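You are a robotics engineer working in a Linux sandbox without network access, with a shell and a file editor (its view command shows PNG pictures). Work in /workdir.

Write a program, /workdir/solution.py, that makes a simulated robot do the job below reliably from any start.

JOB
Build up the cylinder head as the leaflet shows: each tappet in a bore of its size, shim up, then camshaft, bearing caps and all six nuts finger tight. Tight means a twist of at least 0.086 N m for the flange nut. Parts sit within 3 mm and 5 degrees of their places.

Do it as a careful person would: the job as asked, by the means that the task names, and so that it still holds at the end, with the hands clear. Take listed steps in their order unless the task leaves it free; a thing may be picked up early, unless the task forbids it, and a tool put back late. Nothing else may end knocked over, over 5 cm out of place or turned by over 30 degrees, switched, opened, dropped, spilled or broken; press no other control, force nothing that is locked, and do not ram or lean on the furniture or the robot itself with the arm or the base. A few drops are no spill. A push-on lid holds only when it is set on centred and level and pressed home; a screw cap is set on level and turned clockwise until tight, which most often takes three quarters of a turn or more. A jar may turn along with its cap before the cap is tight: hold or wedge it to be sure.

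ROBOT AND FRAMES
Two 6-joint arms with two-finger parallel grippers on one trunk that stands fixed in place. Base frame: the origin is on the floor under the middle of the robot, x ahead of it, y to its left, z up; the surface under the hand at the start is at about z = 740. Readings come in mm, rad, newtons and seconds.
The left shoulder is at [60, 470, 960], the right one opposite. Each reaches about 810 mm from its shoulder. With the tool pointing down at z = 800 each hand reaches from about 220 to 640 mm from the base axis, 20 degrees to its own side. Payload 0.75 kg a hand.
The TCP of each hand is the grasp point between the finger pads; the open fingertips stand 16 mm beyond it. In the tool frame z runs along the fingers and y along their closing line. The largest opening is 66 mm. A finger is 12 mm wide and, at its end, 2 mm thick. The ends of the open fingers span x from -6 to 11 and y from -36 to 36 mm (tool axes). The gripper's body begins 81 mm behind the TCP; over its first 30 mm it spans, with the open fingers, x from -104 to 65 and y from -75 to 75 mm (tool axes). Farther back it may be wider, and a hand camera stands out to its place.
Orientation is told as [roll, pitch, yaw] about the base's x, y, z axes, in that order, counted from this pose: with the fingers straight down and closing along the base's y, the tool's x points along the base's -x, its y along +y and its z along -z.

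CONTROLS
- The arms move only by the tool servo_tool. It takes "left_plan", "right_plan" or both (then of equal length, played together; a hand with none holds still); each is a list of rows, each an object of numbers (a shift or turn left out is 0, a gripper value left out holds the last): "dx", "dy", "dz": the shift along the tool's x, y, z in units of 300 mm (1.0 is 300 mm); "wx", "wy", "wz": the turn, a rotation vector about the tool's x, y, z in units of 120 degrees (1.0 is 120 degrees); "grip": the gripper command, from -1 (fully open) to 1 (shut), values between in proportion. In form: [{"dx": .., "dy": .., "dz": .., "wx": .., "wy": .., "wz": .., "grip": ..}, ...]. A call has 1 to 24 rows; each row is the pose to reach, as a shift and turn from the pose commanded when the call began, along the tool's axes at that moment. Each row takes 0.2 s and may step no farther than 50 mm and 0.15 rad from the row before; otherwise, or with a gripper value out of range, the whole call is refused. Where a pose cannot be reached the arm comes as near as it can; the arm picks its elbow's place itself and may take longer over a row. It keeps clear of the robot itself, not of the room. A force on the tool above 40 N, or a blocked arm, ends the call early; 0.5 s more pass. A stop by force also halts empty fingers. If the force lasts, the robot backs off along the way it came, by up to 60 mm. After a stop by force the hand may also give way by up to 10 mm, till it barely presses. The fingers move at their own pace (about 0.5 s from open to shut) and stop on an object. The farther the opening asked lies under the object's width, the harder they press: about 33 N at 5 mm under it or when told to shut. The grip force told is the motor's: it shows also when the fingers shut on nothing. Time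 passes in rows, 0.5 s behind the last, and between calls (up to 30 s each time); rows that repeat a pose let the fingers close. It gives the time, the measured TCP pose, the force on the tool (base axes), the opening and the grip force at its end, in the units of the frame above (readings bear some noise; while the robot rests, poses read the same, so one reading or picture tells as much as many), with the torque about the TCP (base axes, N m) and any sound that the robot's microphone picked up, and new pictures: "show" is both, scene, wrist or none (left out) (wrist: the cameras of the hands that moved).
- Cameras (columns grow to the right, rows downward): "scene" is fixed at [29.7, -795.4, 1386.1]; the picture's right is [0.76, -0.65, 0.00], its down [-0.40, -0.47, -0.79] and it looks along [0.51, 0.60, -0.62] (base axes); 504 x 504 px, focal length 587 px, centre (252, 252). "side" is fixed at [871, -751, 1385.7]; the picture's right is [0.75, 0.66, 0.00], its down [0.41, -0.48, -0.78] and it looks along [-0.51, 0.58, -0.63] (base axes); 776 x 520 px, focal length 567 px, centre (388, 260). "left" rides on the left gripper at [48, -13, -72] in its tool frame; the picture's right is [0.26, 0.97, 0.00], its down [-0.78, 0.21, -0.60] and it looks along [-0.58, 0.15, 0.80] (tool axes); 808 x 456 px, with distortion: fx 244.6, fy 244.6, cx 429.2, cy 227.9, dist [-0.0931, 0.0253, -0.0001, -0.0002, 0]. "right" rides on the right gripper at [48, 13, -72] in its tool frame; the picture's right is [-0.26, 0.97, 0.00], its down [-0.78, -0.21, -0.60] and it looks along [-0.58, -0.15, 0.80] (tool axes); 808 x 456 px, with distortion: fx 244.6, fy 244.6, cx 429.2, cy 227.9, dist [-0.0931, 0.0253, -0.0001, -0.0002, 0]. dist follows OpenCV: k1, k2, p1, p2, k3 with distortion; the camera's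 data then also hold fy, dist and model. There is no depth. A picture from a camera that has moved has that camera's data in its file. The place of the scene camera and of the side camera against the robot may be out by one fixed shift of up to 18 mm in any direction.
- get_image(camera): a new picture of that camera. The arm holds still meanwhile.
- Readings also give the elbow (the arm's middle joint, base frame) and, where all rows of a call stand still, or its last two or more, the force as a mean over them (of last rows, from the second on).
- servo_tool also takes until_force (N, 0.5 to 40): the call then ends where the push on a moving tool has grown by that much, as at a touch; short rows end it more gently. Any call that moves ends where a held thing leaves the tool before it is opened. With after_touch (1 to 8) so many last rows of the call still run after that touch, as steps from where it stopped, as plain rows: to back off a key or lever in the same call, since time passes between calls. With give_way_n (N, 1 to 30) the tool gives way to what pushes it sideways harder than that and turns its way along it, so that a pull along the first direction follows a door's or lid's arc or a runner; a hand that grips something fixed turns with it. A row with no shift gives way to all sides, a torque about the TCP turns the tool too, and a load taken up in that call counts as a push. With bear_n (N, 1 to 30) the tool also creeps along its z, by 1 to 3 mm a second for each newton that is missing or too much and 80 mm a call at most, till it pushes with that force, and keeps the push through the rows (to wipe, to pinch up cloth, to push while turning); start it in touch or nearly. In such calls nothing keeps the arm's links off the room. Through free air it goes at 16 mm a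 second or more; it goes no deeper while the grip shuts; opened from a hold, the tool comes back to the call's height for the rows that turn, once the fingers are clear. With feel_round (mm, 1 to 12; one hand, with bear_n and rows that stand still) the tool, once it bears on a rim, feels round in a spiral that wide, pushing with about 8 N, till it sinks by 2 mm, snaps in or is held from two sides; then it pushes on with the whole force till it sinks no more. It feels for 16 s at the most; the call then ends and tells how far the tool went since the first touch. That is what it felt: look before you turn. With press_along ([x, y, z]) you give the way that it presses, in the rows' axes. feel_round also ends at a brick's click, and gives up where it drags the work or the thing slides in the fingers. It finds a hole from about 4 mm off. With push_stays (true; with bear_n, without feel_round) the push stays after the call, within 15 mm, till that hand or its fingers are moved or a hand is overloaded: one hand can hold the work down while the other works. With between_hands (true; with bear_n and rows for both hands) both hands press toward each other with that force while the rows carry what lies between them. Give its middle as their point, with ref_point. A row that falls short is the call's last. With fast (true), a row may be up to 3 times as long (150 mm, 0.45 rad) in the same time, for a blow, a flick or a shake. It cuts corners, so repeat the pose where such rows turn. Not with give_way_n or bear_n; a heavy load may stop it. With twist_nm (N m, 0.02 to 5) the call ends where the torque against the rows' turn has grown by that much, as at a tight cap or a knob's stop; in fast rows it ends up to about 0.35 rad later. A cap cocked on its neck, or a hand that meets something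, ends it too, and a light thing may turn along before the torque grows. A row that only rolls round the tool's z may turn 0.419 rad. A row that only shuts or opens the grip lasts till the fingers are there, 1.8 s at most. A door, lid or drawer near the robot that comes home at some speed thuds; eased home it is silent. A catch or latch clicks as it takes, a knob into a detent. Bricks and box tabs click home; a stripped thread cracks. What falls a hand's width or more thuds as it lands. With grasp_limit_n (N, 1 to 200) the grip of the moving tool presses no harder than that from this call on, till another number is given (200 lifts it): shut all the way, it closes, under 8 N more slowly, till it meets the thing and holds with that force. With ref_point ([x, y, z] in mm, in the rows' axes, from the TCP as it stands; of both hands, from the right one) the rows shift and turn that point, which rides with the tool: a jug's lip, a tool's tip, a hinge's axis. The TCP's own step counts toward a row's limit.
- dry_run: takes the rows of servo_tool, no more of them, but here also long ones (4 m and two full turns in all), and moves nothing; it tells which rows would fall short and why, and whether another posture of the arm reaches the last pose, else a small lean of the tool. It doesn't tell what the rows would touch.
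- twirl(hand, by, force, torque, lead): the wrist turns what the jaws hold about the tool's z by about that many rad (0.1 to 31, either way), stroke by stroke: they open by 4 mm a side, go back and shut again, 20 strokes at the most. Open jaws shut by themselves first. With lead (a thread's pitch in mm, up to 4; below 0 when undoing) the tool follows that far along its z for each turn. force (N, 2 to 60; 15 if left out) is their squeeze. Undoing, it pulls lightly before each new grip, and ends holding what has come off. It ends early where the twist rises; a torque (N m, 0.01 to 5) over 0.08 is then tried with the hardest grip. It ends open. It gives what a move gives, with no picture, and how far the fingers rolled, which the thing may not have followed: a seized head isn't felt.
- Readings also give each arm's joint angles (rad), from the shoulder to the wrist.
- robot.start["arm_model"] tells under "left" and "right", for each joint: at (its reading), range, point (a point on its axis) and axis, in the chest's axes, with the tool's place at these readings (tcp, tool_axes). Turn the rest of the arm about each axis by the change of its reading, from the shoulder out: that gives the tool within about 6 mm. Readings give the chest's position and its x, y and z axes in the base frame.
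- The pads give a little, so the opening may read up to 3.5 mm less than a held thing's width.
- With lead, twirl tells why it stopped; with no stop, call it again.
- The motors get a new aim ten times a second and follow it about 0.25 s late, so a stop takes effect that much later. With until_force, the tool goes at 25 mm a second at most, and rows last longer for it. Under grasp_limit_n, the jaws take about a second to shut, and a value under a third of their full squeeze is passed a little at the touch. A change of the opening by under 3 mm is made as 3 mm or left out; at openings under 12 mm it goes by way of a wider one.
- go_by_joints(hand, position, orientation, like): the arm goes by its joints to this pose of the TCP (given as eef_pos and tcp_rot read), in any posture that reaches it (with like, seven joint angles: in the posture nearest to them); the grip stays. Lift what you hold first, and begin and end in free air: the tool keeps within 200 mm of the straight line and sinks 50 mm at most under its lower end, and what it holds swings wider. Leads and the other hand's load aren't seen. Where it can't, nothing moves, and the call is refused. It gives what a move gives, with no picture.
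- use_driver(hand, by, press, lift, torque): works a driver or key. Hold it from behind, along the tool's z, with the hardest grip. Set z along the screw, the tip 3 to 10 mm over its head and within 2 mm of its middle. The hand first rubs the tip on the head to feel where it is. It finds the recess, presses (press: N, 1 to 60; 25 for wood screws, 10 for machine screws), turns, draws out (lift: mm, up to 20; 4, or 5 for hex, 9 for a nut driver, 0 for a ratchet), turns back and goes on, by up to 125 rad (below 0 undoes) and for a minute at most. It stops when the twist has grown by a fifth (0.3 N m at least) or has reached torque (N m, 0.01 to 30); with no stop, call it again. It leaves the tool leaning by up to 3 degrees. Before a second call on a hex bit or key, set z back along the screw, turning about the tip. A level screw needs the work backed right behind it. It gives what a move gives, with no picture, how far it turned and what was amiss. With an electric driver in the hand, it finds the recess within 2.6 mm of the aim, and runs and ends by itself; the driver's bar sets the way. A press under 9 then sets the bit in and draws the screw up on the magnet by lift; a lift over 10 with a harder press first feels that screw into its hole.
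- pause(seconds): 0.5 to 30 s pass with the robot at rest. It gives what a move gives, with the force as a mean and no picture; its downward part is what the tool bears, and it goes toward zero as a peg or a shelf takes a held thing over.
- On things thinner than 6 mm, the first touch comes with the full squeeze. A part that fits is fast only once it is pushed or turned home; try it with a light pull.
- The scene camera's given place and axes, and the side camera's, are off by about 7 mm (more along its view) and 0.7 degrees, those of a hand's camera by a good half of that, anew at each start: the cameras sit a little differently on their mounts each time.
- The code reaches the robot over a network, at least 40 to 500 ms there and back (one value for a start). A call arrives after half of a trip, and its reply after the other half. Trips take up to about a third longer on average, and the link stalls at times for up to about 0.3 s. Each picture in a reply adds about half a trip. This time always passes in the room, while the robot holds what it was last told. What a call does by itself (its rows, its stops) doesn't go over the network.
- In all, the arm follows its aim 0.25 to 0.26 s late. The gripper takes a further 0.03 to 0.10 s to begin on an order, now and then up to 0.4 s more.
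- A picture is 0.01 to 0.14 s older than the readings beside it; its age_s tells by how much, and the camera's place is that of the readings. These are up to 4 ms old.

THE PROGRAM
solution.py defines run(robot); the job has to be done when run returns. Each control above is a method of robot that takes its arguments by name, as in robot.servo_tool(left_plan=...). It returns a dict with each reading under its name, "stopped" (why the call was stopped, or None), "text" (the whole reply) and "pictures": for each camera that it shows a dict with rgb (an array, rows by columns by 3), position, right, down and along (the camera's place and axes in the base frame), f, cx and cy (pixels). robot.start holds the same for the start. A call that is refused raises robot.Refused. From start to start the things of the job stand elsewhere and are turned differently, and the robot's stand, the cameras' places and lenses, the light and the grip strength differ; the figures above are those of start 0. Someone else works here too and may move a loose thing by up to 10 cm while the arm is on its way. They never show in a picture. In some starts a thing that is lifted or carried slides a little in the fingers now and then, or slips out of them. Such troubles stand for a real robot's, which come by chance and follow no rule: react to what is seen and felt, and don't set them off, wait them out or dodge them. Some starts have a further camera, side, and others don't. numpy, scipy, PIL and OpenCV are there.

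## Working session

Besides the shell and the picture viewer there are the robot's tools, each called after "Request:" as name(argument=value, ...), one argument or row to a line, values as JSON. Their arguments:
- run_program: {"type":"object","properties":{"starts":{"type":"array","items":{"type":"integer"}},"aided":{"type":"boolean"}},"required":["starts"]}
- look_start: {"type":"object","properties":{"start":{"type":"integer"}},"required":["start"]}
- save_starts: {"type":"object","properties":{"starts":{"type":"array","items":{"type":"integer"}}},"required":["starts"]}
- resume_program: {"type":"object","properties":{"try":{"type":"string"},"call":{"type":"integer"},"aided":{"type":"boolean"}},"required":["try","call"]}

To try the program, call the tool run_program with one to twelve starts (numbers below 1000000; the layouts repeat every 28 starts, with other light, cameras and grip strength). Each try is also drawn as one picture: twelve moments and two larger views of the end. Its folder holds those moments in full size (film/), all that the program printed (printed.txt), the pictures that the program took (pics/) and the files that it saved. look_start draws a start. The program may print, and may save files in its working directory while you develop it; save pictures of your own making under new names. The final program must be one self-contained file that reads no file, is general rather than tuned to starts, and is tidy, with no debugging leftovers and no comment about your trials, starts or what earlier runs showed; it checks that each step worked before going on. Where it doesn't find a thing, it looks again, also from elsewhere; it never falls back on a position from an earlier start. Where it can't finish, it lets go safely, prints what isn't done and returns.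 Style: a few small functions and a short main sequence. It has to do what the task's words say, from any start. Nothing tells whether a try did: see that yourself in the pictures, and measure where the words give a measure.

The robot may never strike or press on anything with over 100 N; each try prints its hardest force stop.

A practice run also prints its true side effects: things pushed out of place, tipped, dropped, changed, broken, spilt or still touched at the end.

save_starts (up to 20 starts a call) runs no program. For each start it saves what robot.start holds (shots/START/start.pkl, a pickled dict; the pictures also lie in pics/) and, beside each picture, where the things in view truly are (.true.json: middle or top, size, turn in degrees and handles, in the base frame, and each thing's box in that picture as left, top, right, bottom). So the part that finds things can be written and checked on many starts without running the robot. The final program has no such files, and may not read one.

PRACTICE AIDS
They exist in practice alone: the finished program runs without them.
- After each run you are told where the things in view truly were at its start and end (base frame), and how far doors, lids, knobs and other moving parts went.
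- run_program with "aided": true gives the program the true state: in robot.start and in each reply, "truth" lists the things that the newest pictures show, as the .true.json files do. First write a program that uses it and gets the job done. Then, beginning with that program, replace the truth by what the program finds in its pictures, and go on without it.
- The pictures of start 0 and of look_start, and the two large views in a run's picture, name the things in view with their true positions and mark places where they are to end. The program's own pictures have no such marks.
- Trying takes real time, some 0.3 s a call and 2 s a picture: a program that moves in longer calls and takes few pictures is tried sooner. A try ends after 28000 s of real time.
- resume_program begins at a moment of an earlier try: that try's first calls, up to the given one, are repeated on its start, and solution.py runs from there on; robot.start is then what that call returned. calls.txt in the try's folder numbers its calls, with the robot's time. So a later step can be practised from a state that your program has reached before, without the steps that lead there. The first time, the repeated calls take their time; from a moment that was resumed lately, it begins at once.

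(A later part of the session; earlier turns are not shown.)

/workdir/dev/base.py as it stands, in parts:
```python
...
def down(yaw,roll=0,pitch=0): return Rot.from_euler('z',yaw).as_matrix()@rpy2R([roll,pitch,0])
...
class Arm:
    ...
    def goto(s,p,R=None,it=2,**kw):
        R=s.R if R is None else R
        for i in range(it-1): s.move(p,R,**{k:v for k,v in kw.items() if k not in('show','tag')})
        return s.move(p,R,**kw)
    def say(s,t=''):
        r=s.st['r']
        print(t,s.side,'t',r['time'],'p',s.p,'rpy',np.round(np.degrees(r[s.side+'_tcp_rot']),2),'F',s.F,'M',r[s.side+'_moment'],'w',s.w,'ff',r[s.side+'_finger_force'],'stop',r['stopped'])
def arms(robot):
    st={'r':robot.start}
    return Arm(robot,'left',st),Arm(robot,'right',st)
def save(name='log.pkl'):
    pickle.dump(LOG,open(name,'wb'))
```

Request:
run_program(
  starts=[0],
  aided=true,
)

```text
start 0: the program ran to its end; ended at 33 s after 29 calls; force stops 0; side effects: none; picture: runs/004_start0/film.png
truly, at the start (base frame, mm): large tappet middle [434.0, 218.0, 757.0], turned -73.0 degrees; small tappet middle [455.0, 152.0, 757.0], turned -73.0 degrees; large tappet middle [396.0, 133.0, 757.0], turned -73.0 degrees; small tappet middle [493.0, 237.0, 757.0], turned -73.0 degrees; large tappet middle [375.0, 200.0, 757.0], turned -73.0 degrees; small tappet middle [514.0, 170.0, 757.0], turned -73.0 degrees; camshaft middle [334.0, -122.0, 780.0], turned -93.0 degrees; bearing cap middle [611.0, -399.0, 754.0], turned -104.0 degrees; bearing cap middle [597.0, -455.0, 754.0], turned -104.0 degrees; bearing cap middle [583.0, -511.0, 754.0], turned -104.0 degrees; flange nut middle [534.0, -379.0, 750.0], turned -104.0 degrees; flange nut middle [490.0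, -368.0, 750.0], turned -104.0 degrees; flange nut middle [520.0, -436.0, 750.0], turned -104.0 degrees; flange nut middle [475.0, -424.0, 750.0], turned -104.0 degrees; flange nut middle [506.0, -492.0, 750.0], turned -104.0 degrees; flange nut middle [461.0, -481.0, 750.0], turned -104.0 degrees
truly, at the end (base frame, mm): large tappet middle [434.0, 218.0, 757.0], turned -73.0 degrees; small tappet middle [455.0, 152.0, 757.0], turned -73.0 degrees; large tappet middle [396.0, 133.0, 757.0], turned -73.0 degrees; small tappet middle [493.0, 237.0, 757.0], turned -73.0 degrees; large tappet middle [375.0, 200.0, 757.0], turned -73.0 degrees; small tappet middle [514.0, 170.0, 757.0], turned -73.0 degrees; camshaft middle [334.0, -122.0, 780.0], turned -93.0 degrees; bearing cap middle [611.0, -399.0, 754.0], turned -104.0 degrees; bearing cap middle [597.0, -455.0, 754.0], turned -104.0 degrees; bearing cap middle [583.0, -511.0, 754.0], turned -104.0 degrees; flange nut middle [534.0, -379.0, 750.0], turned -104.0 degrees; flange nut middle [490.0, -368.0, 750.0], turned -104.0 degrees; flange nut middle [520.0, -436.0, 750.0], turned -104.0 degrees; flange nut middle [475.0, -424.0, 750.0], turned -104.0 degrees; flange nut middle [506.0, -492.0, 750.0], turned -104.0 degrees; flange nut middle [461.0, -481.0, 750.0], turned -104.0 degrees
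0, 'tilt': 0, 'foot_top_z': [744.0, 756.0]}, {'name': 'flange nut', 'centre': [475.0, -424.0, 750.0], 'size': [15.0, 15.0, 12.0], 'yaw': -104.0, 'tilt': 0, 'foot_top_z': [744.0, 756.0]}, {'name': 'flange nut', 'centre': [506.0, -492.0, 750.0], 'size': [15.0, 15.0, 12.0], 'yaw': -104.0, 'tilt': 0, 'foot_top_z': [744.0, 756.0]}, {'name': 'flange nut', 'centre': [461.0, -481.0, 750.0], 'size': [15.0, 15.0, 12.0], 'yaw': -104.0, 'tilt': 0, 'foot_top_z': [744.0, 756.0]}]
 left t 0.9 p [ 306.9  -19.3 1015.1] rpy [ 0.23  0.11 -0.11] F [-2.9  6.3 -1.9] M [-0.09, -0.02, -0.01] w 66.0 ff 0.1 stop None
 left t 1.7 p [ 307.8  -19.2 1014.4] rpy [ 0.29  0.17 -0.23] F [-3.3  5.  -0.9] M [-0.14, -0.02, -0.01] w 66.0 ff 0.1 stop None
 left t 2.5 p [ 309.1  -19.  1015.1] rpy [ 0.23  0.11 -0.11] F [-1.2  0.8  0.9] M [-0.03, 0.05, -0.02] w 66.0 ff 0.1 stop None
 left t 4.0 p [ 311.9  -21.  1005.8] rpy [ 0.52  0.29 -0.11] F [ 0.4 -0.6 -1.1] M [0.12, 0.02, 0.02] w 66.0 ff 0.1 stop None
 left t 5.7 p [ 314.9  -19.9 1003.9] rpy [ 0.57  0.4  -0.11] F [-0.8  0.1  0. ] M [0.16, 0.03, 0.05] w 66.0 ff 0.0 stop None
 left t 7.3 p [ 328.4  -25.  1005.9] rpy [-1.2  -3.61  0.29] F [0.4 0.2 1.7] M [-0.05, 0.0, -0.02] w 66.0 ff 0.1 stop None
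 left t 8.9 p [327.7 -23.9 995.7] rpy [ 0.11 -2.92 -0.23] F [-4.4  7.5 -1.5] M [-0.13, -0.12, 0.02] w 66.0 ff 0.1 stop None
 left t 10.5 p [327.1 -24.8 993.1] rpy [ 0.   -2.01 -0.23] F [-1.6  1.8  1.3] M [-0.04, -0.05, -0.02] w 66.0 ff 0.0 stop None
 left t 12.3 p [326.9 -25.  990.5] rpy [ 0.11 -1.26 -0.34] F [-2.5  2.9  0.3] M [-0.09, -0.08, -0.03] w 66.0 ff 0.1 stop None
 left t 15.7 p [397.8 180.4 897.8] rpy [0.11 0.4  0.  ] F [ 3.6 -2.9 -2.9] M [0.05, 0.12, 0.01] w 66.0 ff 0.1 stop None
 left t 18.1 p [391.5 131.9 821.2] rpy [-0.11 -0.57 -0.11] F [-3.4  2.9  2.3] M [0.08, 0.15, 0.03] w 66.0 ff 0.0 stop None
 right t 21.3 p [ 479.9 -429.4  899.9] rpy [0.17 0.   0.  ] F [-6.3  0.3  1.1] M [-0.04, 0.15, -0.01] w 66.0 ff 0.0 stop None
 right t 23.7 p [ 491.8 -419.1  799.3] rpy [-0.11 -0.23 -0.4 ] F [ 1.6 -0.1  2.4] M [-0.02, 0.18, 0.0] w 66.0 ff 0.0 stop None
 right t 26.1 p [ 591.1 -455.9  810.3] rpy [-0.11  0.11  0.  ] F [-8.8  0.4  1. ] M [-0.06, -0.15, -0.01] w 66.0 ff 0.0 stop None
 right t 28.9 p [ 499.6 -401.2  949.6] rpy [0.11 0.23 0.29] F [ 7.3  0.1 -0.9] M [-0.03, -0.12, 0.03] w 66.0 ff 0.1 stop None
 right t 33.1 p [ 439.5 -127.1  903.1] rpy [-0.29 -0.11 90.47] F [0.3 0.4 2.1] M [-0.13, 0.12, -0.01] w 66.0 ff 0.2 stop None
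21.168745279312134
```

```bash
cd /workdir; ls runs/004_start0 runs/004_start0/pics; cut -c1-600 runs/004_start0/printed.txt | head -40; cat runs/004_start0/calls.txt | head -40
```

```text
runs/004_start0:
calls.txt
film
film.png
log.pkl
pics
printed.txt
solution.py

runs/004_start0/pics:
000_left.json
000_left.png
000_right.json
000_right.png
000_scene.json
000_scene.png
000_side.json
000_side.png
001_left.json
001_left.png
005_left.json
005_left.png
007_left.json
007_left.png
010_left.json
010_left.png
012_left.json
012_left.png
014_left.json
014_left.png
017_left.json
017_left.png
019_left.json
019_left.png
022_left.json
022_left.png
024_right.json
024_right.png
027_right.json
027_right.png
029_right.json
029_right.png
034_right.json
034_right.png
/workdir/runs/004_start0 ['Refused', 'start']
[{'name': 'large tappet', 'centre': [434.0, 218.0, 757.0], 'size': [33.0, 33.0, 27.0], 'yaw': -73.0, 'tilt': 0, 'foot_top_z': [744.0, 771.0]}, {'name': 'small tappet', 'centre': [455.0, 152.0, 757.0], 'size': [28.0, 28.0, 27.0], 'yaw': -73.0, 'tilt': 0, 'foot_top_z': [744.0, 771.0]}, {'name': 'large tappet', 'centre': [396.0, 133.0, 757.0], 'size': [33.0, 33.0, 27.0], 'yaw': -73.0, 'tilt': 0, 'foot_top_z': [744.0, 771.0]}, {'name': 'small tappet', 'centre': [493.0, 237.0, 757.0], 'size': [28.0, 28.0, 27.0], 'yaw': -73.0, 'tilt': 0, 'foot_top_z': [744.0, 771.0]}, {'name': 'large tappet', 'centr
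time: 0.9
left_eef_pos: [306.9, -19.3, 1015.1]
left_tcp_rot: [0.004, 0.002, -0.002]
left_wrist_force: [-2.9, 6.3, -1.9]
left_moment: [-0.09, -0.02, -0.01]
left_grip_width: 66.0
left_finger_force: 0.1
left_joint angles: [1.103, 0.89, 0.0, 0.295, 0.0, 1.96, 1.1]
left_elbow: [182.0, 228.0, 1101.8]
left hand out of reach, approached as far as the arm can: row 1 (row 1: the arm is stretched; short by 10.0 mm and 0.0 rad)
right_eef_pos: [345.9, -364.3, 1119.7]
right_tcp_rot: [-0.002, 0.007, 0.002]
right_wrist_force: [1.9, 0.4, 0.9]
right_moment: [-0.07, 0.12, -0.02]
right_grip_width: 66.0
right_finger_force: 0.1
right_joint angles: [0.354, -0.159, 0.0, 1.55, 0.0, 1.759, 0.353]
right_elbow: [69.9, -465.9, 1266.1]
left joints allow a turn about the tool's z of: [4.014, -1.92]
chest position: [-0.1, -0.1, 959.9]
chest axes: [[1.0, 0.0, 0.0], [0.0, 1.0, 0.0], [0.0, 0.0, 1.0]]
dict_keys(['stopped', 'text', 'time', 'left_eef_pos', 'left_tcp_rot', 'left_wrist_force', 'left_moment', 'left_grip_width', 'left_finger_force', 'left_joint angles', 'left_elbow', 'left hand out of reach, approached as far as the arm can', 'right_eef_pos', 'right_tcp_rot', 'right_wrist_force', 'right_moment', 'right_grip_width', 'right_finger_force', 'right_joint angles', 'right_elbow', "left joints allow a turn about the tool's z of", 'chest position', 'chest axes', 'truth', 'pictures'])
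0.9332363605499268
[{'name': 'large tappet', 'centre': [434.0, 218.0, 757.0], 'size': [33.0, 33.0, 27.0], 'yaw': -73.0, 'tilt': 0, 'foot_top_z': [744.0, 771.0]}, {'name': 'small tappet', 'centre': [455.0, 152.0, 757.0], 'size': [28.0, 28.0, 27.0], 'yaw': -73.0, 'tilt': 0, 'foot_top_z': [744.0, 771.0]}, {'name': 'large tappet', 'centre': [396.0, 133.0, 757.0], 'size': [33.0, 33.0, 27.0], 'yaw': -73.0, 'tilt': 0, 'foot_top_z': [744.0, 771.0]}, {'name': 'small tappet', 'centre': [493.0, 237.0, 757.0], 'size': [28.0, 28.0, 27.0], 'yaw': -73.0, 'tilt': 0, 'foot_top_z': [744.0, 771.0]}, {'name': 'large tappet', 'centr
 left t 0.9 p [ 306.9  -19.3 1015.1] rpy [ 0.23  0.11 -0.11] F [-2.9  6.3 -1.9] M [-0.09, -0.02, -0.01] w 66.0 ff 0.1 stop None
 left t 1.7 p [ 307.8  -19.2 1014.4] rpy [ 0.29  0.17 -0.23] F [-3.3  5.  -0.9] M [-0.14, -0.02, -0.01] w 66.0 ff 0.1 stop None
 left t 2.5 p [ 309.1  -19.  1015.1] rpy [ 0.23  0.11 -0.11] F [-1.2  0.8  0.9] M [-0.03, 0.05, -0.02] w 66.0 ff 0.1 stop None
 left t 4.0 p [ 311.9  -21.  1005.8] rpy [ 0.52  0.29 -0.11] F [ 0.4 -0.6 -1.1] M [0.12, 0.02, 0.02] w 66.0 ff 0.1 stop None
 left t 5.7 p [ 314.9  -19.9 1003.9] rpy [ 0.57  0.4  -0.11] F [-0.8  0.1  0. ] M [0.16, 0.03, 0.05] w 66.0 ff 0.0 stop None
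 left t 7.3 p [ 328.4  -25.  1005.9] rpy [-1.2  -3.61  0.29] F [0.4 0.2 1.7] M [-0.05, 0.0, -0.02] w 66.0 ff 0.1 stop None
 left t 8.9 p [327.7 -23.9 995.7] rpy [ 0.11 -2.92 -0.23] F [-4.4  7.5 -1.5] M [-0.13, -0.12, 0.02] w 66.0 ff 0.1 stop None
 left t 10.5 p [327.1 -24.8 993.1] rpy [ 0.   -2.01 -0.23] F [-1.6  1.8  1.3] M [-0.04, -0.05, -0.02] w 66.0 ff 0.0 stop None
 left t 12.3 p [326.9 -25.  990.5] rpy [ 0.11 -1.26 -0.34] F [-2.5  2.9  0.3] M [-0.09, -0.08, -0.03] w 66.0 ff 0.1 stop None
 left t 15.7 p [397.8 180.4 897.8] rpy [0.11 0.4  0.  ] F [ 3.6 -2.9 -2.9] M [0.05, 0.12, 0.01] w 66.0 ff 0.1 stop None
 left t 18.1 p [391.5 131.9 821.2] rpy [-0.11 -0.57 -0.11] F [-3.4  2.9  2.3] M [0.08, 0.15, 0.03] w 66.0 ff 0.0 stop None
 right t 21.3 p [ 479.9 -429.4  899.9] rpy [0.17 0.   0.  ] F [-6.3  0.3  1.1] M [-0.04, 0.15, -0.01] w 66.0 ff 0.0 stop None
 right t 23.7 p [ 491.8 -419.1  799.3] rpy [-0.11 -0.23 -0.4 ] F [ 1.6 -0.1  2.4] M [-0.02, 0.18, 0.0] w 66.0 ff 0.0 stop None
 right t 26.1 p [ 591.1 -455.9  810.3] rpy [-0.11  0.11  0.  ] F [-8.8  0.4  1. ] M [-0.06, -0.15, -0.01] w 66.0 ff 0.0 stop None
1 0.9 s servo_tool
2 1.7 s servo_tool
3 2.5 s servo_tool
4 3.2 s servo_tool
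5 4.0 s servo_tool
6 4.9 s servo_tool
7 5.7 s servo_tool
8 6.5 s servo_tool
9 7.3 s servo_tool
10 8.1 s servo_tool
11 8.9 s servo_tool
12 9.7 s servo_tool
13 10.5 s servo_tool
14 11.3 s servo_tool
15 12.3 s servo_tool
16 14.6 s servo_tool
17 15.7 s servo_tool
18 17.1 s servo_tool
19 18.1 s servo_tool
20 20.3 s servo_tool
21 21.3 s servo_tool
22 22.7 s servo_tool
23 23.7 s servo_tool
24 25.1 s servo_tool
25 26.1 s servo_tool
26 27.9 s servo_tool
27 28.9 s servo_tool
28 32.1 s servo_tool
29 33.1 s servo_tool
```

View /workdir/runs/004_start0/film.png

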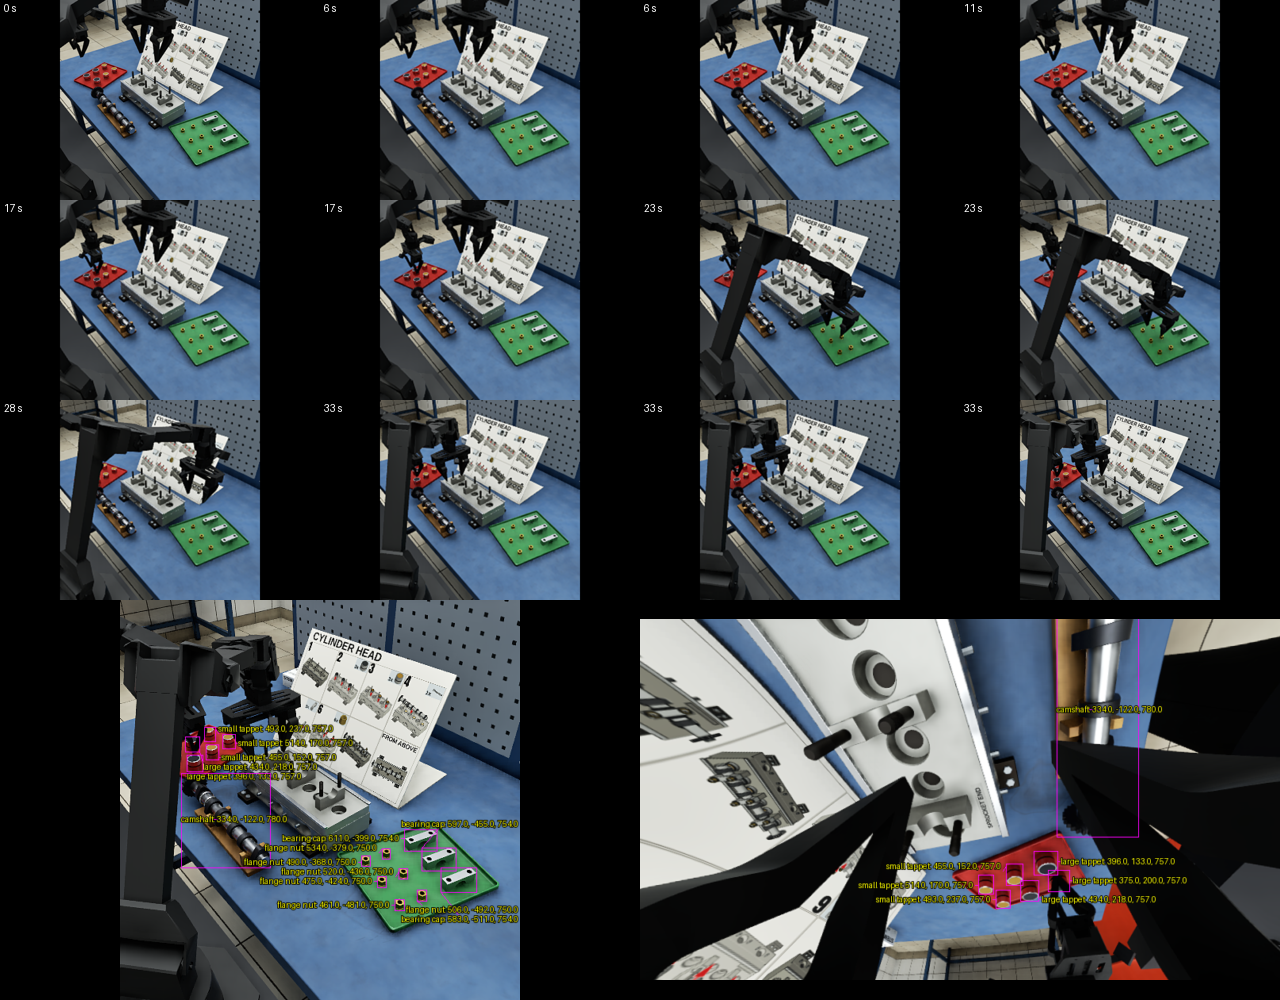

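```bash
cd /workdir; python3 -c "
import cv2, numpy as np
n=['019_left','022_left','024_right','027_right','029_right','034_right']
ims=[cv2.imread(f'runs/004_start0/pics/{i}.png') for i in n]
cv2.imwrite('tmp/a.png',np.vstack([np.hstack(ims[r*2:r*2+2]) for r in range(3)]))
"
```

```text
(no output)
```

View /workdir/tmp/a.png

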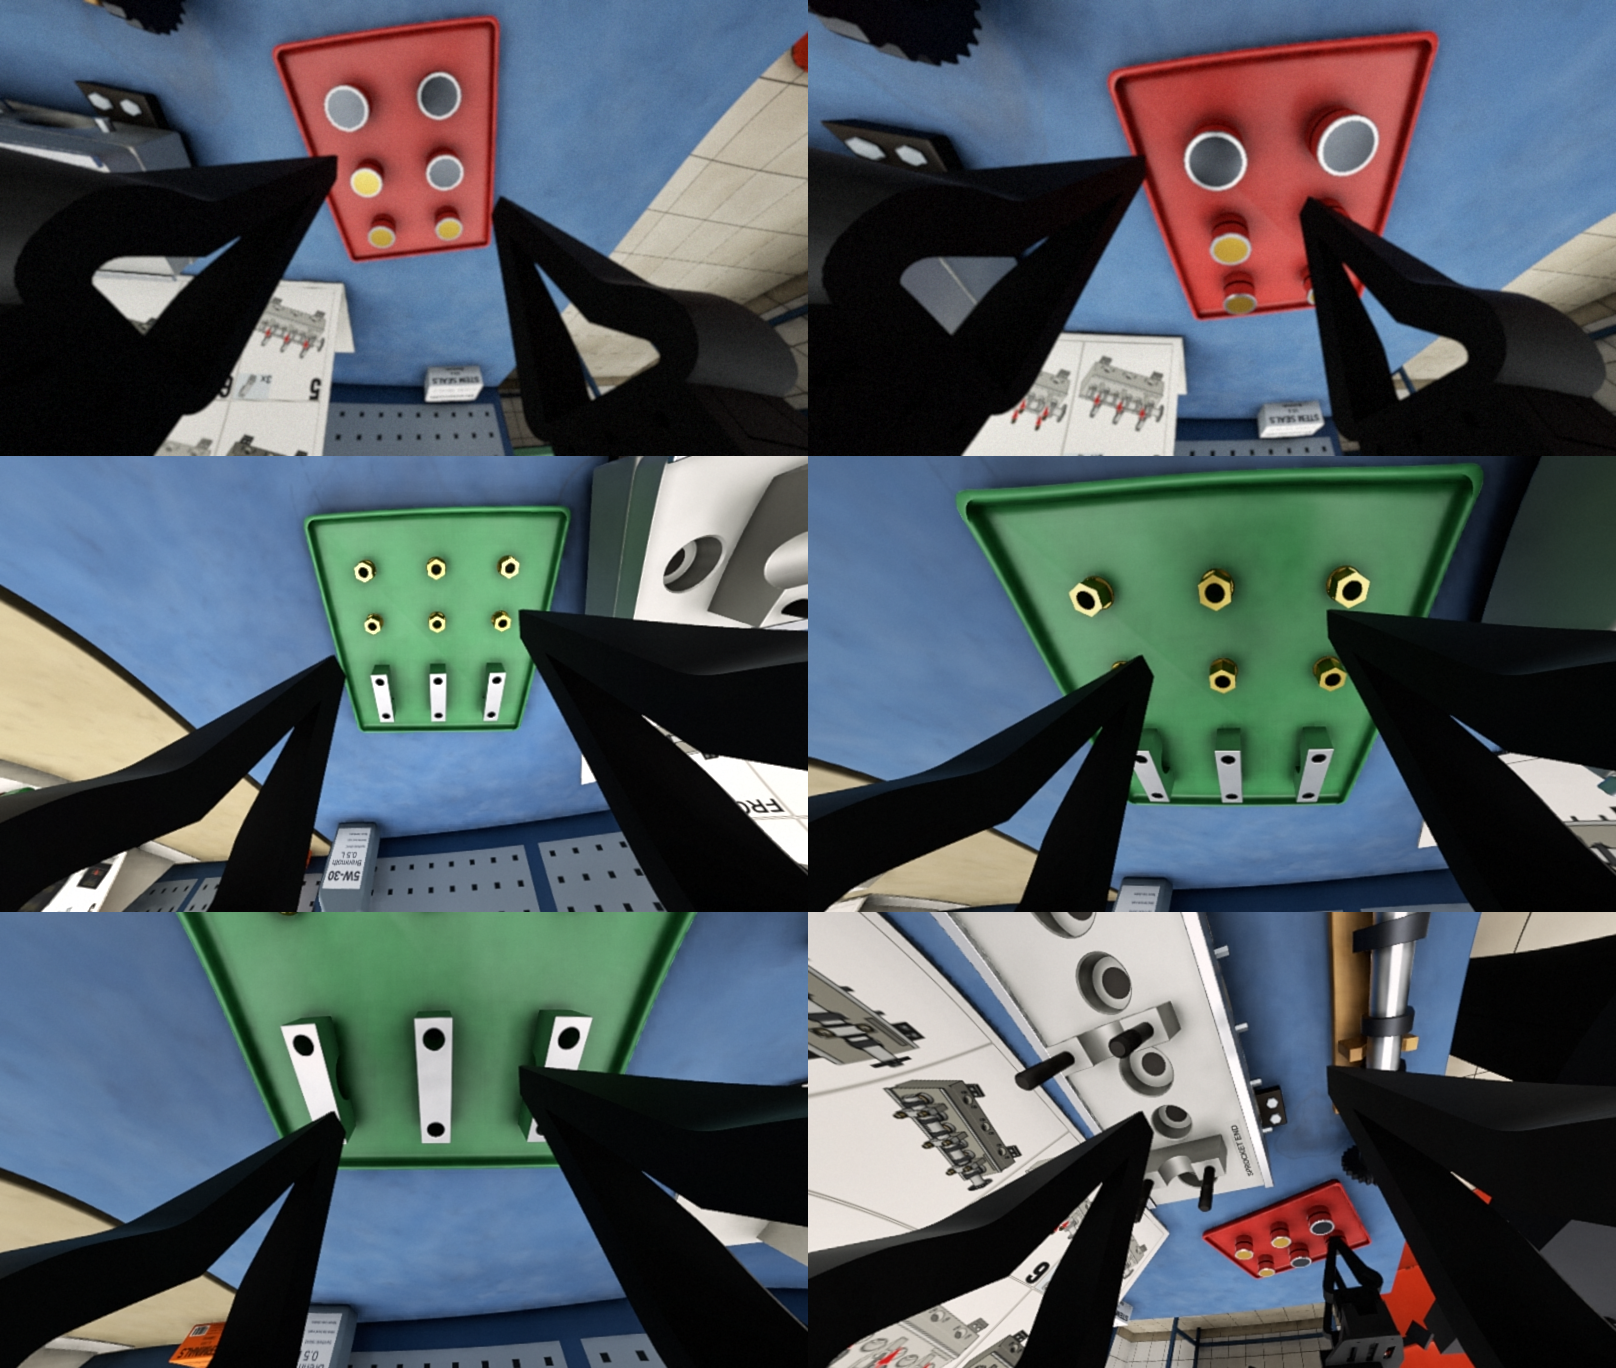

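```bash
cd /workdir; cat > solution.py <<'E'
import sys,os; sys.path.insert(0,'/workdir/dev')
from base import *
def run(robot):
    L,R=arms(robot)
    L.goto([300,300,1000],down(0),it=1)
    def v(p,yaw,pitch=0,roll=0):
        R.goto(p,down(np.radians(yaw),np.radians(roll),np.radians(pitch)),show='wrist');R.say()
        print([k for k in R.st['r'] if 'reach' in k])
    v([420,-200,1000],0)
    v([430,-140,950],0,-35)
    v([450,-140,900],0,-35)
    v([450,-120,900],0)
    v([450,-200,900],0)
    v([450,-120,930],0,20)
    v([450,-180,890],45)
    v([460,-120,890],45)
    v([460,-220,890],90)
    v([460,-140,890],90)
    v([460,-100,890],90)
    v([460,-200,940],90,20)
    v([460,-200,900],-45)
    v([440,-140,900],-90)
    v([380,-180,850],0,-30)
    v([440,-300,850],90,-30)
    v([334,-122,900],0,10)
    v([334,-122,860],90,0)
    v([334,-200,860],90,0)
    v([334,-20,860],0,0)
    v([334,-122,840],0,0)
    v([334,-220,840],0,0)
    v([500,-400,900],0,0)
    v([590,-400,790],-90,-20)
    v([475,-424,775],0,0)
    save()
E
```

```text
(no output)
```

Request:
run_program(
  starts=[0],
)

```text
start 0: the program ran to its end; ended at 81 s after 51 calls; force stops 2, the hardest at 49 N; side effects: ch cap0 is still touched; picture: runs/005_start0/film.png
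truly, at the start (base frame, mm): large tappet middle [434.0, 218.0, 757.0], turned -73.0 degrees; small tappet middle [455.0, 152.0, 757.0], turned -73.0 degrees; large tappet middle [396.0, 133.0, 757.0], turned -73.0 degrees; small tappet middle [493.0, 237.0, 757.0], turned -73.0 degrees; large tappet middle [375.0, 200.0, 757.0], turned -73.0 degrees; small tappet middle [514.0, 170.0, 757.0], turned -73.0 degrees; camshaft middle [334.0, -122.0, 780.0], turned -93.0 degrees; bearing cap middle [611.0, -399.0, 754.0], turned -104.0 degrees; bearing cap middle [597.0, -455.0, 754.0], turned -104.0 degrees; bearing cap middle [583.0, -511.0, 754.0], turned -104.0 degrees; flange nut middle [534.0, -379.0, 750.0], turned -104.0 degrees; flange nut middle [490.0, -368.0, 750.0], turned -104.0 degrees; flange nut middle [520.0, -436.0, 750.0], turned -104.0 degrees; flange nut middle [475.0, -424.0, 750.0], turned -104.0 degrees; flange nut middle [506.0, -492.0, 750.0], turned -104.0 degrees; flange nut middle [461.0, -481.0, 750.0], turned -104.0 degrees
truly, at the end (base frame, mm): large tappet middle [434.0, 218.0, 757.0], turned -73.0 degrees; small tappet middle [455.0, 152.0, 757.0], turned -73.0 degrees; large tappet middle [396.0, 133.0, 757.0], turned -73.0 degrees; small tappet middle [493.0, 237.0, 757.0], turned -73.0 degrees; large tappet middle [375.0, 200.0, 757.0], turned -73.0 degrees; small tappet middle [514.0, 170.0, 757.0], turned -73.0 degrees; camshaft middle [334.0, -122.0, 780.0], turned -93.0 degrees; bearing cap middle [470.0, -398.0, 754.0], turned -25.0 degrees; bearing cap middle [597.0, -455.0, 754.0], turned -104.0 degrees; bearing cap middle [582.0, -511.0, 754.0], turned -104.0 degrees; flange nut middle [496.0, -356.0, 750.0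], turned -156.0 degrees; flange nut middle [470.0, -363.0, 750.0], turned -120.0 degrees; flange nut middle [520.0, -436.0, 750.0], turned -104.0 degrees; flange nut middle [465.0, -437.0, 750.0], turned -92.0 degrees; flange nut middle [506.0, -492.0, 750.0], turned -104.0 degrees; flange nut middle [461.0, -481.0, 750.0], turned -104.0 degrees
90. ] rpy [-0.11 -0.11 45.09] F [-6.6 -5.6 -1.1] M [0.0, -0.16, 0.0] w 66.0 ff 0.0 stop None
[]
 right t 26.4 p [ 440.6 -146.2  889.4] rpy [-1.32 -4.87 92.3 ] F [-3.8 -2.6 -2.9] M [0.1, 0.03, 0.09] w 66.0 ff 0.1 stop stopped in row 4 (right hand): the force on the tool passed its limit at 49 N (the readings are from after the stop); the commanded pose is now the measured one
[]
 right t 28.4 p [ 461.3 -140.1  890.6] rpy [ 0.23  0.29 89.78] F [-3.3 -2.8  0. ] M [-0.09, 0.1, -0.02] w 66.0 ff 0.0 stop None
[]
 right t 30.6 p [459.8 -99.5 889.2] rpy [ 0.11  0.17 90.18] F [-7.8 -7.1 -1. ] M [0.09, -0.13, 0.04] w 66.0 ff 0.1 stop None
[]
 right t 33.1 p [ 459.7 -201.2  939. ] rpy [ 0.52 20.4  90.3 ] F [ 6.2  5.2 -1.3] M [-0.01, 0.12, -0.03] w 66.0 ff 0.2 stop None
[]
 right t 38.3 p [ 461.2 -201.4  903. ] rpy [  0.4    0.11 -45.44] F [ 1.8  1.7 -1.5] M [0.06, -0.11, -0.04] w 66.0 ff 0.0 stop None
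[]
 right t 41.3 p [ 439.2 -139.5  900.8] rpy [  0.    -0.11 -90.13] F [-6.5 -5.8 -0.6] M [-0.06, -0.07, 0.06] w 66.0 ff 0.0 stop None
[]
 right t 45.5 p [ 380.2 -180.5  849.3] rpy [  0.11 -29.97   0.17] F [ 3.3  4.8 -2.5] M [-0.06, 0.04, -0.08] w 66.0 ff 0.0 stop None
[]
 right t 49.7 p [ 440.6 -299.7  850.9] rpy [ -0.4  -30.19  90.47] F [-6.6  0.2  0.3] M [0.03, -0.08, -0.05] w 66.0 ff 0.0 stop None
[]
 right t 54.2 p [ 333.8 -123.   899.2] rpy [-0.23 10.2  -0.17] F [-4.4 -5.6  0. ] M [-0.05, -0.03, 0.03] w 66.0 ff 0.0 stop None
[]
 right t 58.4 p [ 331.9 -123.5  852.7] rpy [ 0.23  0.63 90.53] F [ 3.7  6.4 -1.8] M [-0.06, 0.09, 0.0] w 66.0 ff 0.1 stop None
[]
 right t 60.6 p [ 334.3 -200.2  860.8] rpy [-0.23 -0.11 90.18] F [ 5.6  3.8 -1.3] M [-0.15, 0.09, 0.05] w 66.0 ff 0.0 stop None
[]
 right t 64.8 p [333.4 -19.9 860.2] rpy [-0.17  0.   -0.23] F [-4.8 -8.5 -0.2] M [0.08, -0.04, 0.01] w 66.0 ff 0.1 stop None
[]
 right t 67.2 p [ 334.1 -120.5  839.2] rpy [ 0.17 -0.11  0.29] F [ 4.4  4.9 -2.7] M [0.14, -0.09, -0.03] w 66.0 ff 0.0 stop None
[]
 right t 69.6 p [ 334.9 -219.9  842.7] rpy [ 0.63 -0.29  0.  ] F [ 4.3  3.5 -0.6] M [-0.13, 0.1, -0.03] w 66.0 ff 0.0 stop None
[]
 right t 72.9 p [ 501.3 -399.6  900.6] rpy [0.23 0.23 0.11] F [-7.2 -0.3  0. ] M [0.05, -0.12, 0.0] w 66.0 ff 0.1 stop None
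[]
 right t 77.1 p [ 591.6 -399.3  790.9] rpy [ 6.000e-02 -2.011e+01 -9.030e+01] F [-1.5 -0.4  1. ] M [-0.07, 0.02, 0.0] w 66.0 ff 0.0 stop None
[]
 right t 81.3 p [ 479.4 -422.8  780.1] rpy [ 0.29 -0.97  0.  ] F [10.2  2.9 13.1] M [0.48, -0.05, -0.13] w 66.0 ff 0.0 stop None
[]
```

```bash
cd /workdir; grep -v '^\[\]' runs/005_start0/printed.txt | head -11; ls runs/005_start0/pics | grep right.png | tr '\n' ' '; cat > dev/mosaic.py <<'E'
import cv2, numpy as np, sys
def mosaic(fs,out,cols=2,scale=1.0):
    ims=[]
    for f in fs:
        i=cv2.imread(f) if isinstance(f,str) else f
        if scale!=1: i=cv2.resize(i,None,fx=scale,fy=scale,interpolation=cv2.INTER_AREA if scale<1 else cv2.INTER_CUBIC)
        if isinstance(f,str): cv2.putText(i,f.split('/')[-1][:-4],(4,14),0,0.5,(0,255,255),1)
        ims.append(i)
    h=max(i.shape[0] for i in ims);w=max(i.shape[1] for i in ims)
    ims=[cv2.copyMakeBorder(i,0,h-i.shape[0],0,w-i.shape[1],0) for i in ims]
    while len(ims)%cols: ims.append(ims[0]*0)
    cv2.imwrite(out,np.vstack([np.hstack(ims[r:r+cols]) for r in range(0,len(ims),cols)]))
if __name__=='__main__':
    mosaic(sys.argv[4:],sys.argv[1],int(sys.argv[2]),float(sys.argv[3]))
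E
python3 dev/mosaic.py tmp/a.png 2 1 $(ls runs/005_start0/pics/*right.png | sed -n 2,9p); python3 dev/mosaic.py tmp/b.png 2 1 $(ls runs/005_start0/pics/*right.png | sed -n 10,17p);  python3 dev/mosaic.py tmp/c.png 2 1 $(ls runs/005_start0/pics/*right.png | sed -n 18,25p)
```

```text
 right t 5.4 p [ 420.1 -200.1  999.5] rpy [-0.11 -0.11  0.  ] F [-5.1 -5.  -1.2] M [-0.02, 0.17, 0.02] w 66.0 ff 0.0 stop None
 right t 8.2 p [ 429.8 -140.5  939.1] rpy [ -0.8  -34.38   0.69] F [ 4.7  5.9 -0.8] M [-0.08, 0.11, -0.09] w 66.0 ff 0.1 stop None
 right t 10.4 p [ 451.4 -140.2  901.7] rpy [  0.74 -35.41  -0.63] F [-0.3  0.   2. ] M [-0.1, 0.07, -0.07] w 66.0 ff 0.1 stop None
 right t 13.2 p [ 450.  -119.3  898.3] rpy [-0.11  0.29 -0.11] F [-6.4 -6.  -1.5] M [0.07, -0.14, 0.0] w 66.0 ff 0.1 stop None
 right t 15.7 p [ 449.2 -201.2  899.1] rpy [ 0.29  0.   -0.06] F [ 6.7  4.8 -0.6] M [-0.14, 0.09, -0.01] w 66.0 ff 0.0 stop None
 right t 18.1 p [ 450.3 -119.5  931.7] rpy [-0.11 19.88  0.11] F [-11.2  -8.   -1.8] M [0.07, -0.15, -0.04] w 66.0 ff 0.1 stop None
 right t 21.3 p [ 450.8 -179.   890.3] rpy [ 0.11 -0.4  45.15] F [ 6.8  6.  -0.4] M [-0.02, 0.16, -0.01] w 66.0 ff 0.1 stop None
 right t 23.5 p [ 460.2 -119.6  890. ] rpy [-0.11 -0.11 45.09] F [-6.6 -5.6 -1.1] M [0.0, -0.16, 0.0] w 66.0 ff 0.0 stop None
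 right t 26.4 p [ 440.6 -146.2  889.4] rpy [-1.32 -4.87 92.3 ] F [-3.8 -2.6 -2.9] M [0.1, 0.03, 0.09] w 66.0 ff 0.1 stop stopped in row 4 (right hand): the force on the tool passed its limit at 49 N (the readings are from after the stop); the commanded pose is now the measured one
 right t 28.4 p [ 461.3 -140.1  890.6] rpy [ 0.23  0.29 89.78] F [-3.3 -2.8  0. ] M [-0.09, 0.1, -0.02] w 66.0 ff 0.0 stop None
 right t 30.6 p [459.8 -99.5 889.2] rpy [ 0.11  0.17 90.18] F [-7.8 -7.1 -1. ] M [0.09, -0.13, 0.04] w 66.0 ff 0.1 stop None
000_right.png 003_right.png 006_right.png 008_right.png 011_right.png 013_right.png 016_right.png 018_right.png 021_right.png 023_right.png 026_right.png 028_right.png 031_right.png 034_right.png 036_right.png 039_right.png 041_right.png 044_right.png 047_right.png 049_right.png 052_right.png 054_right.png 056_right.png 059_right.png 062_right.png 064_right.png 
```

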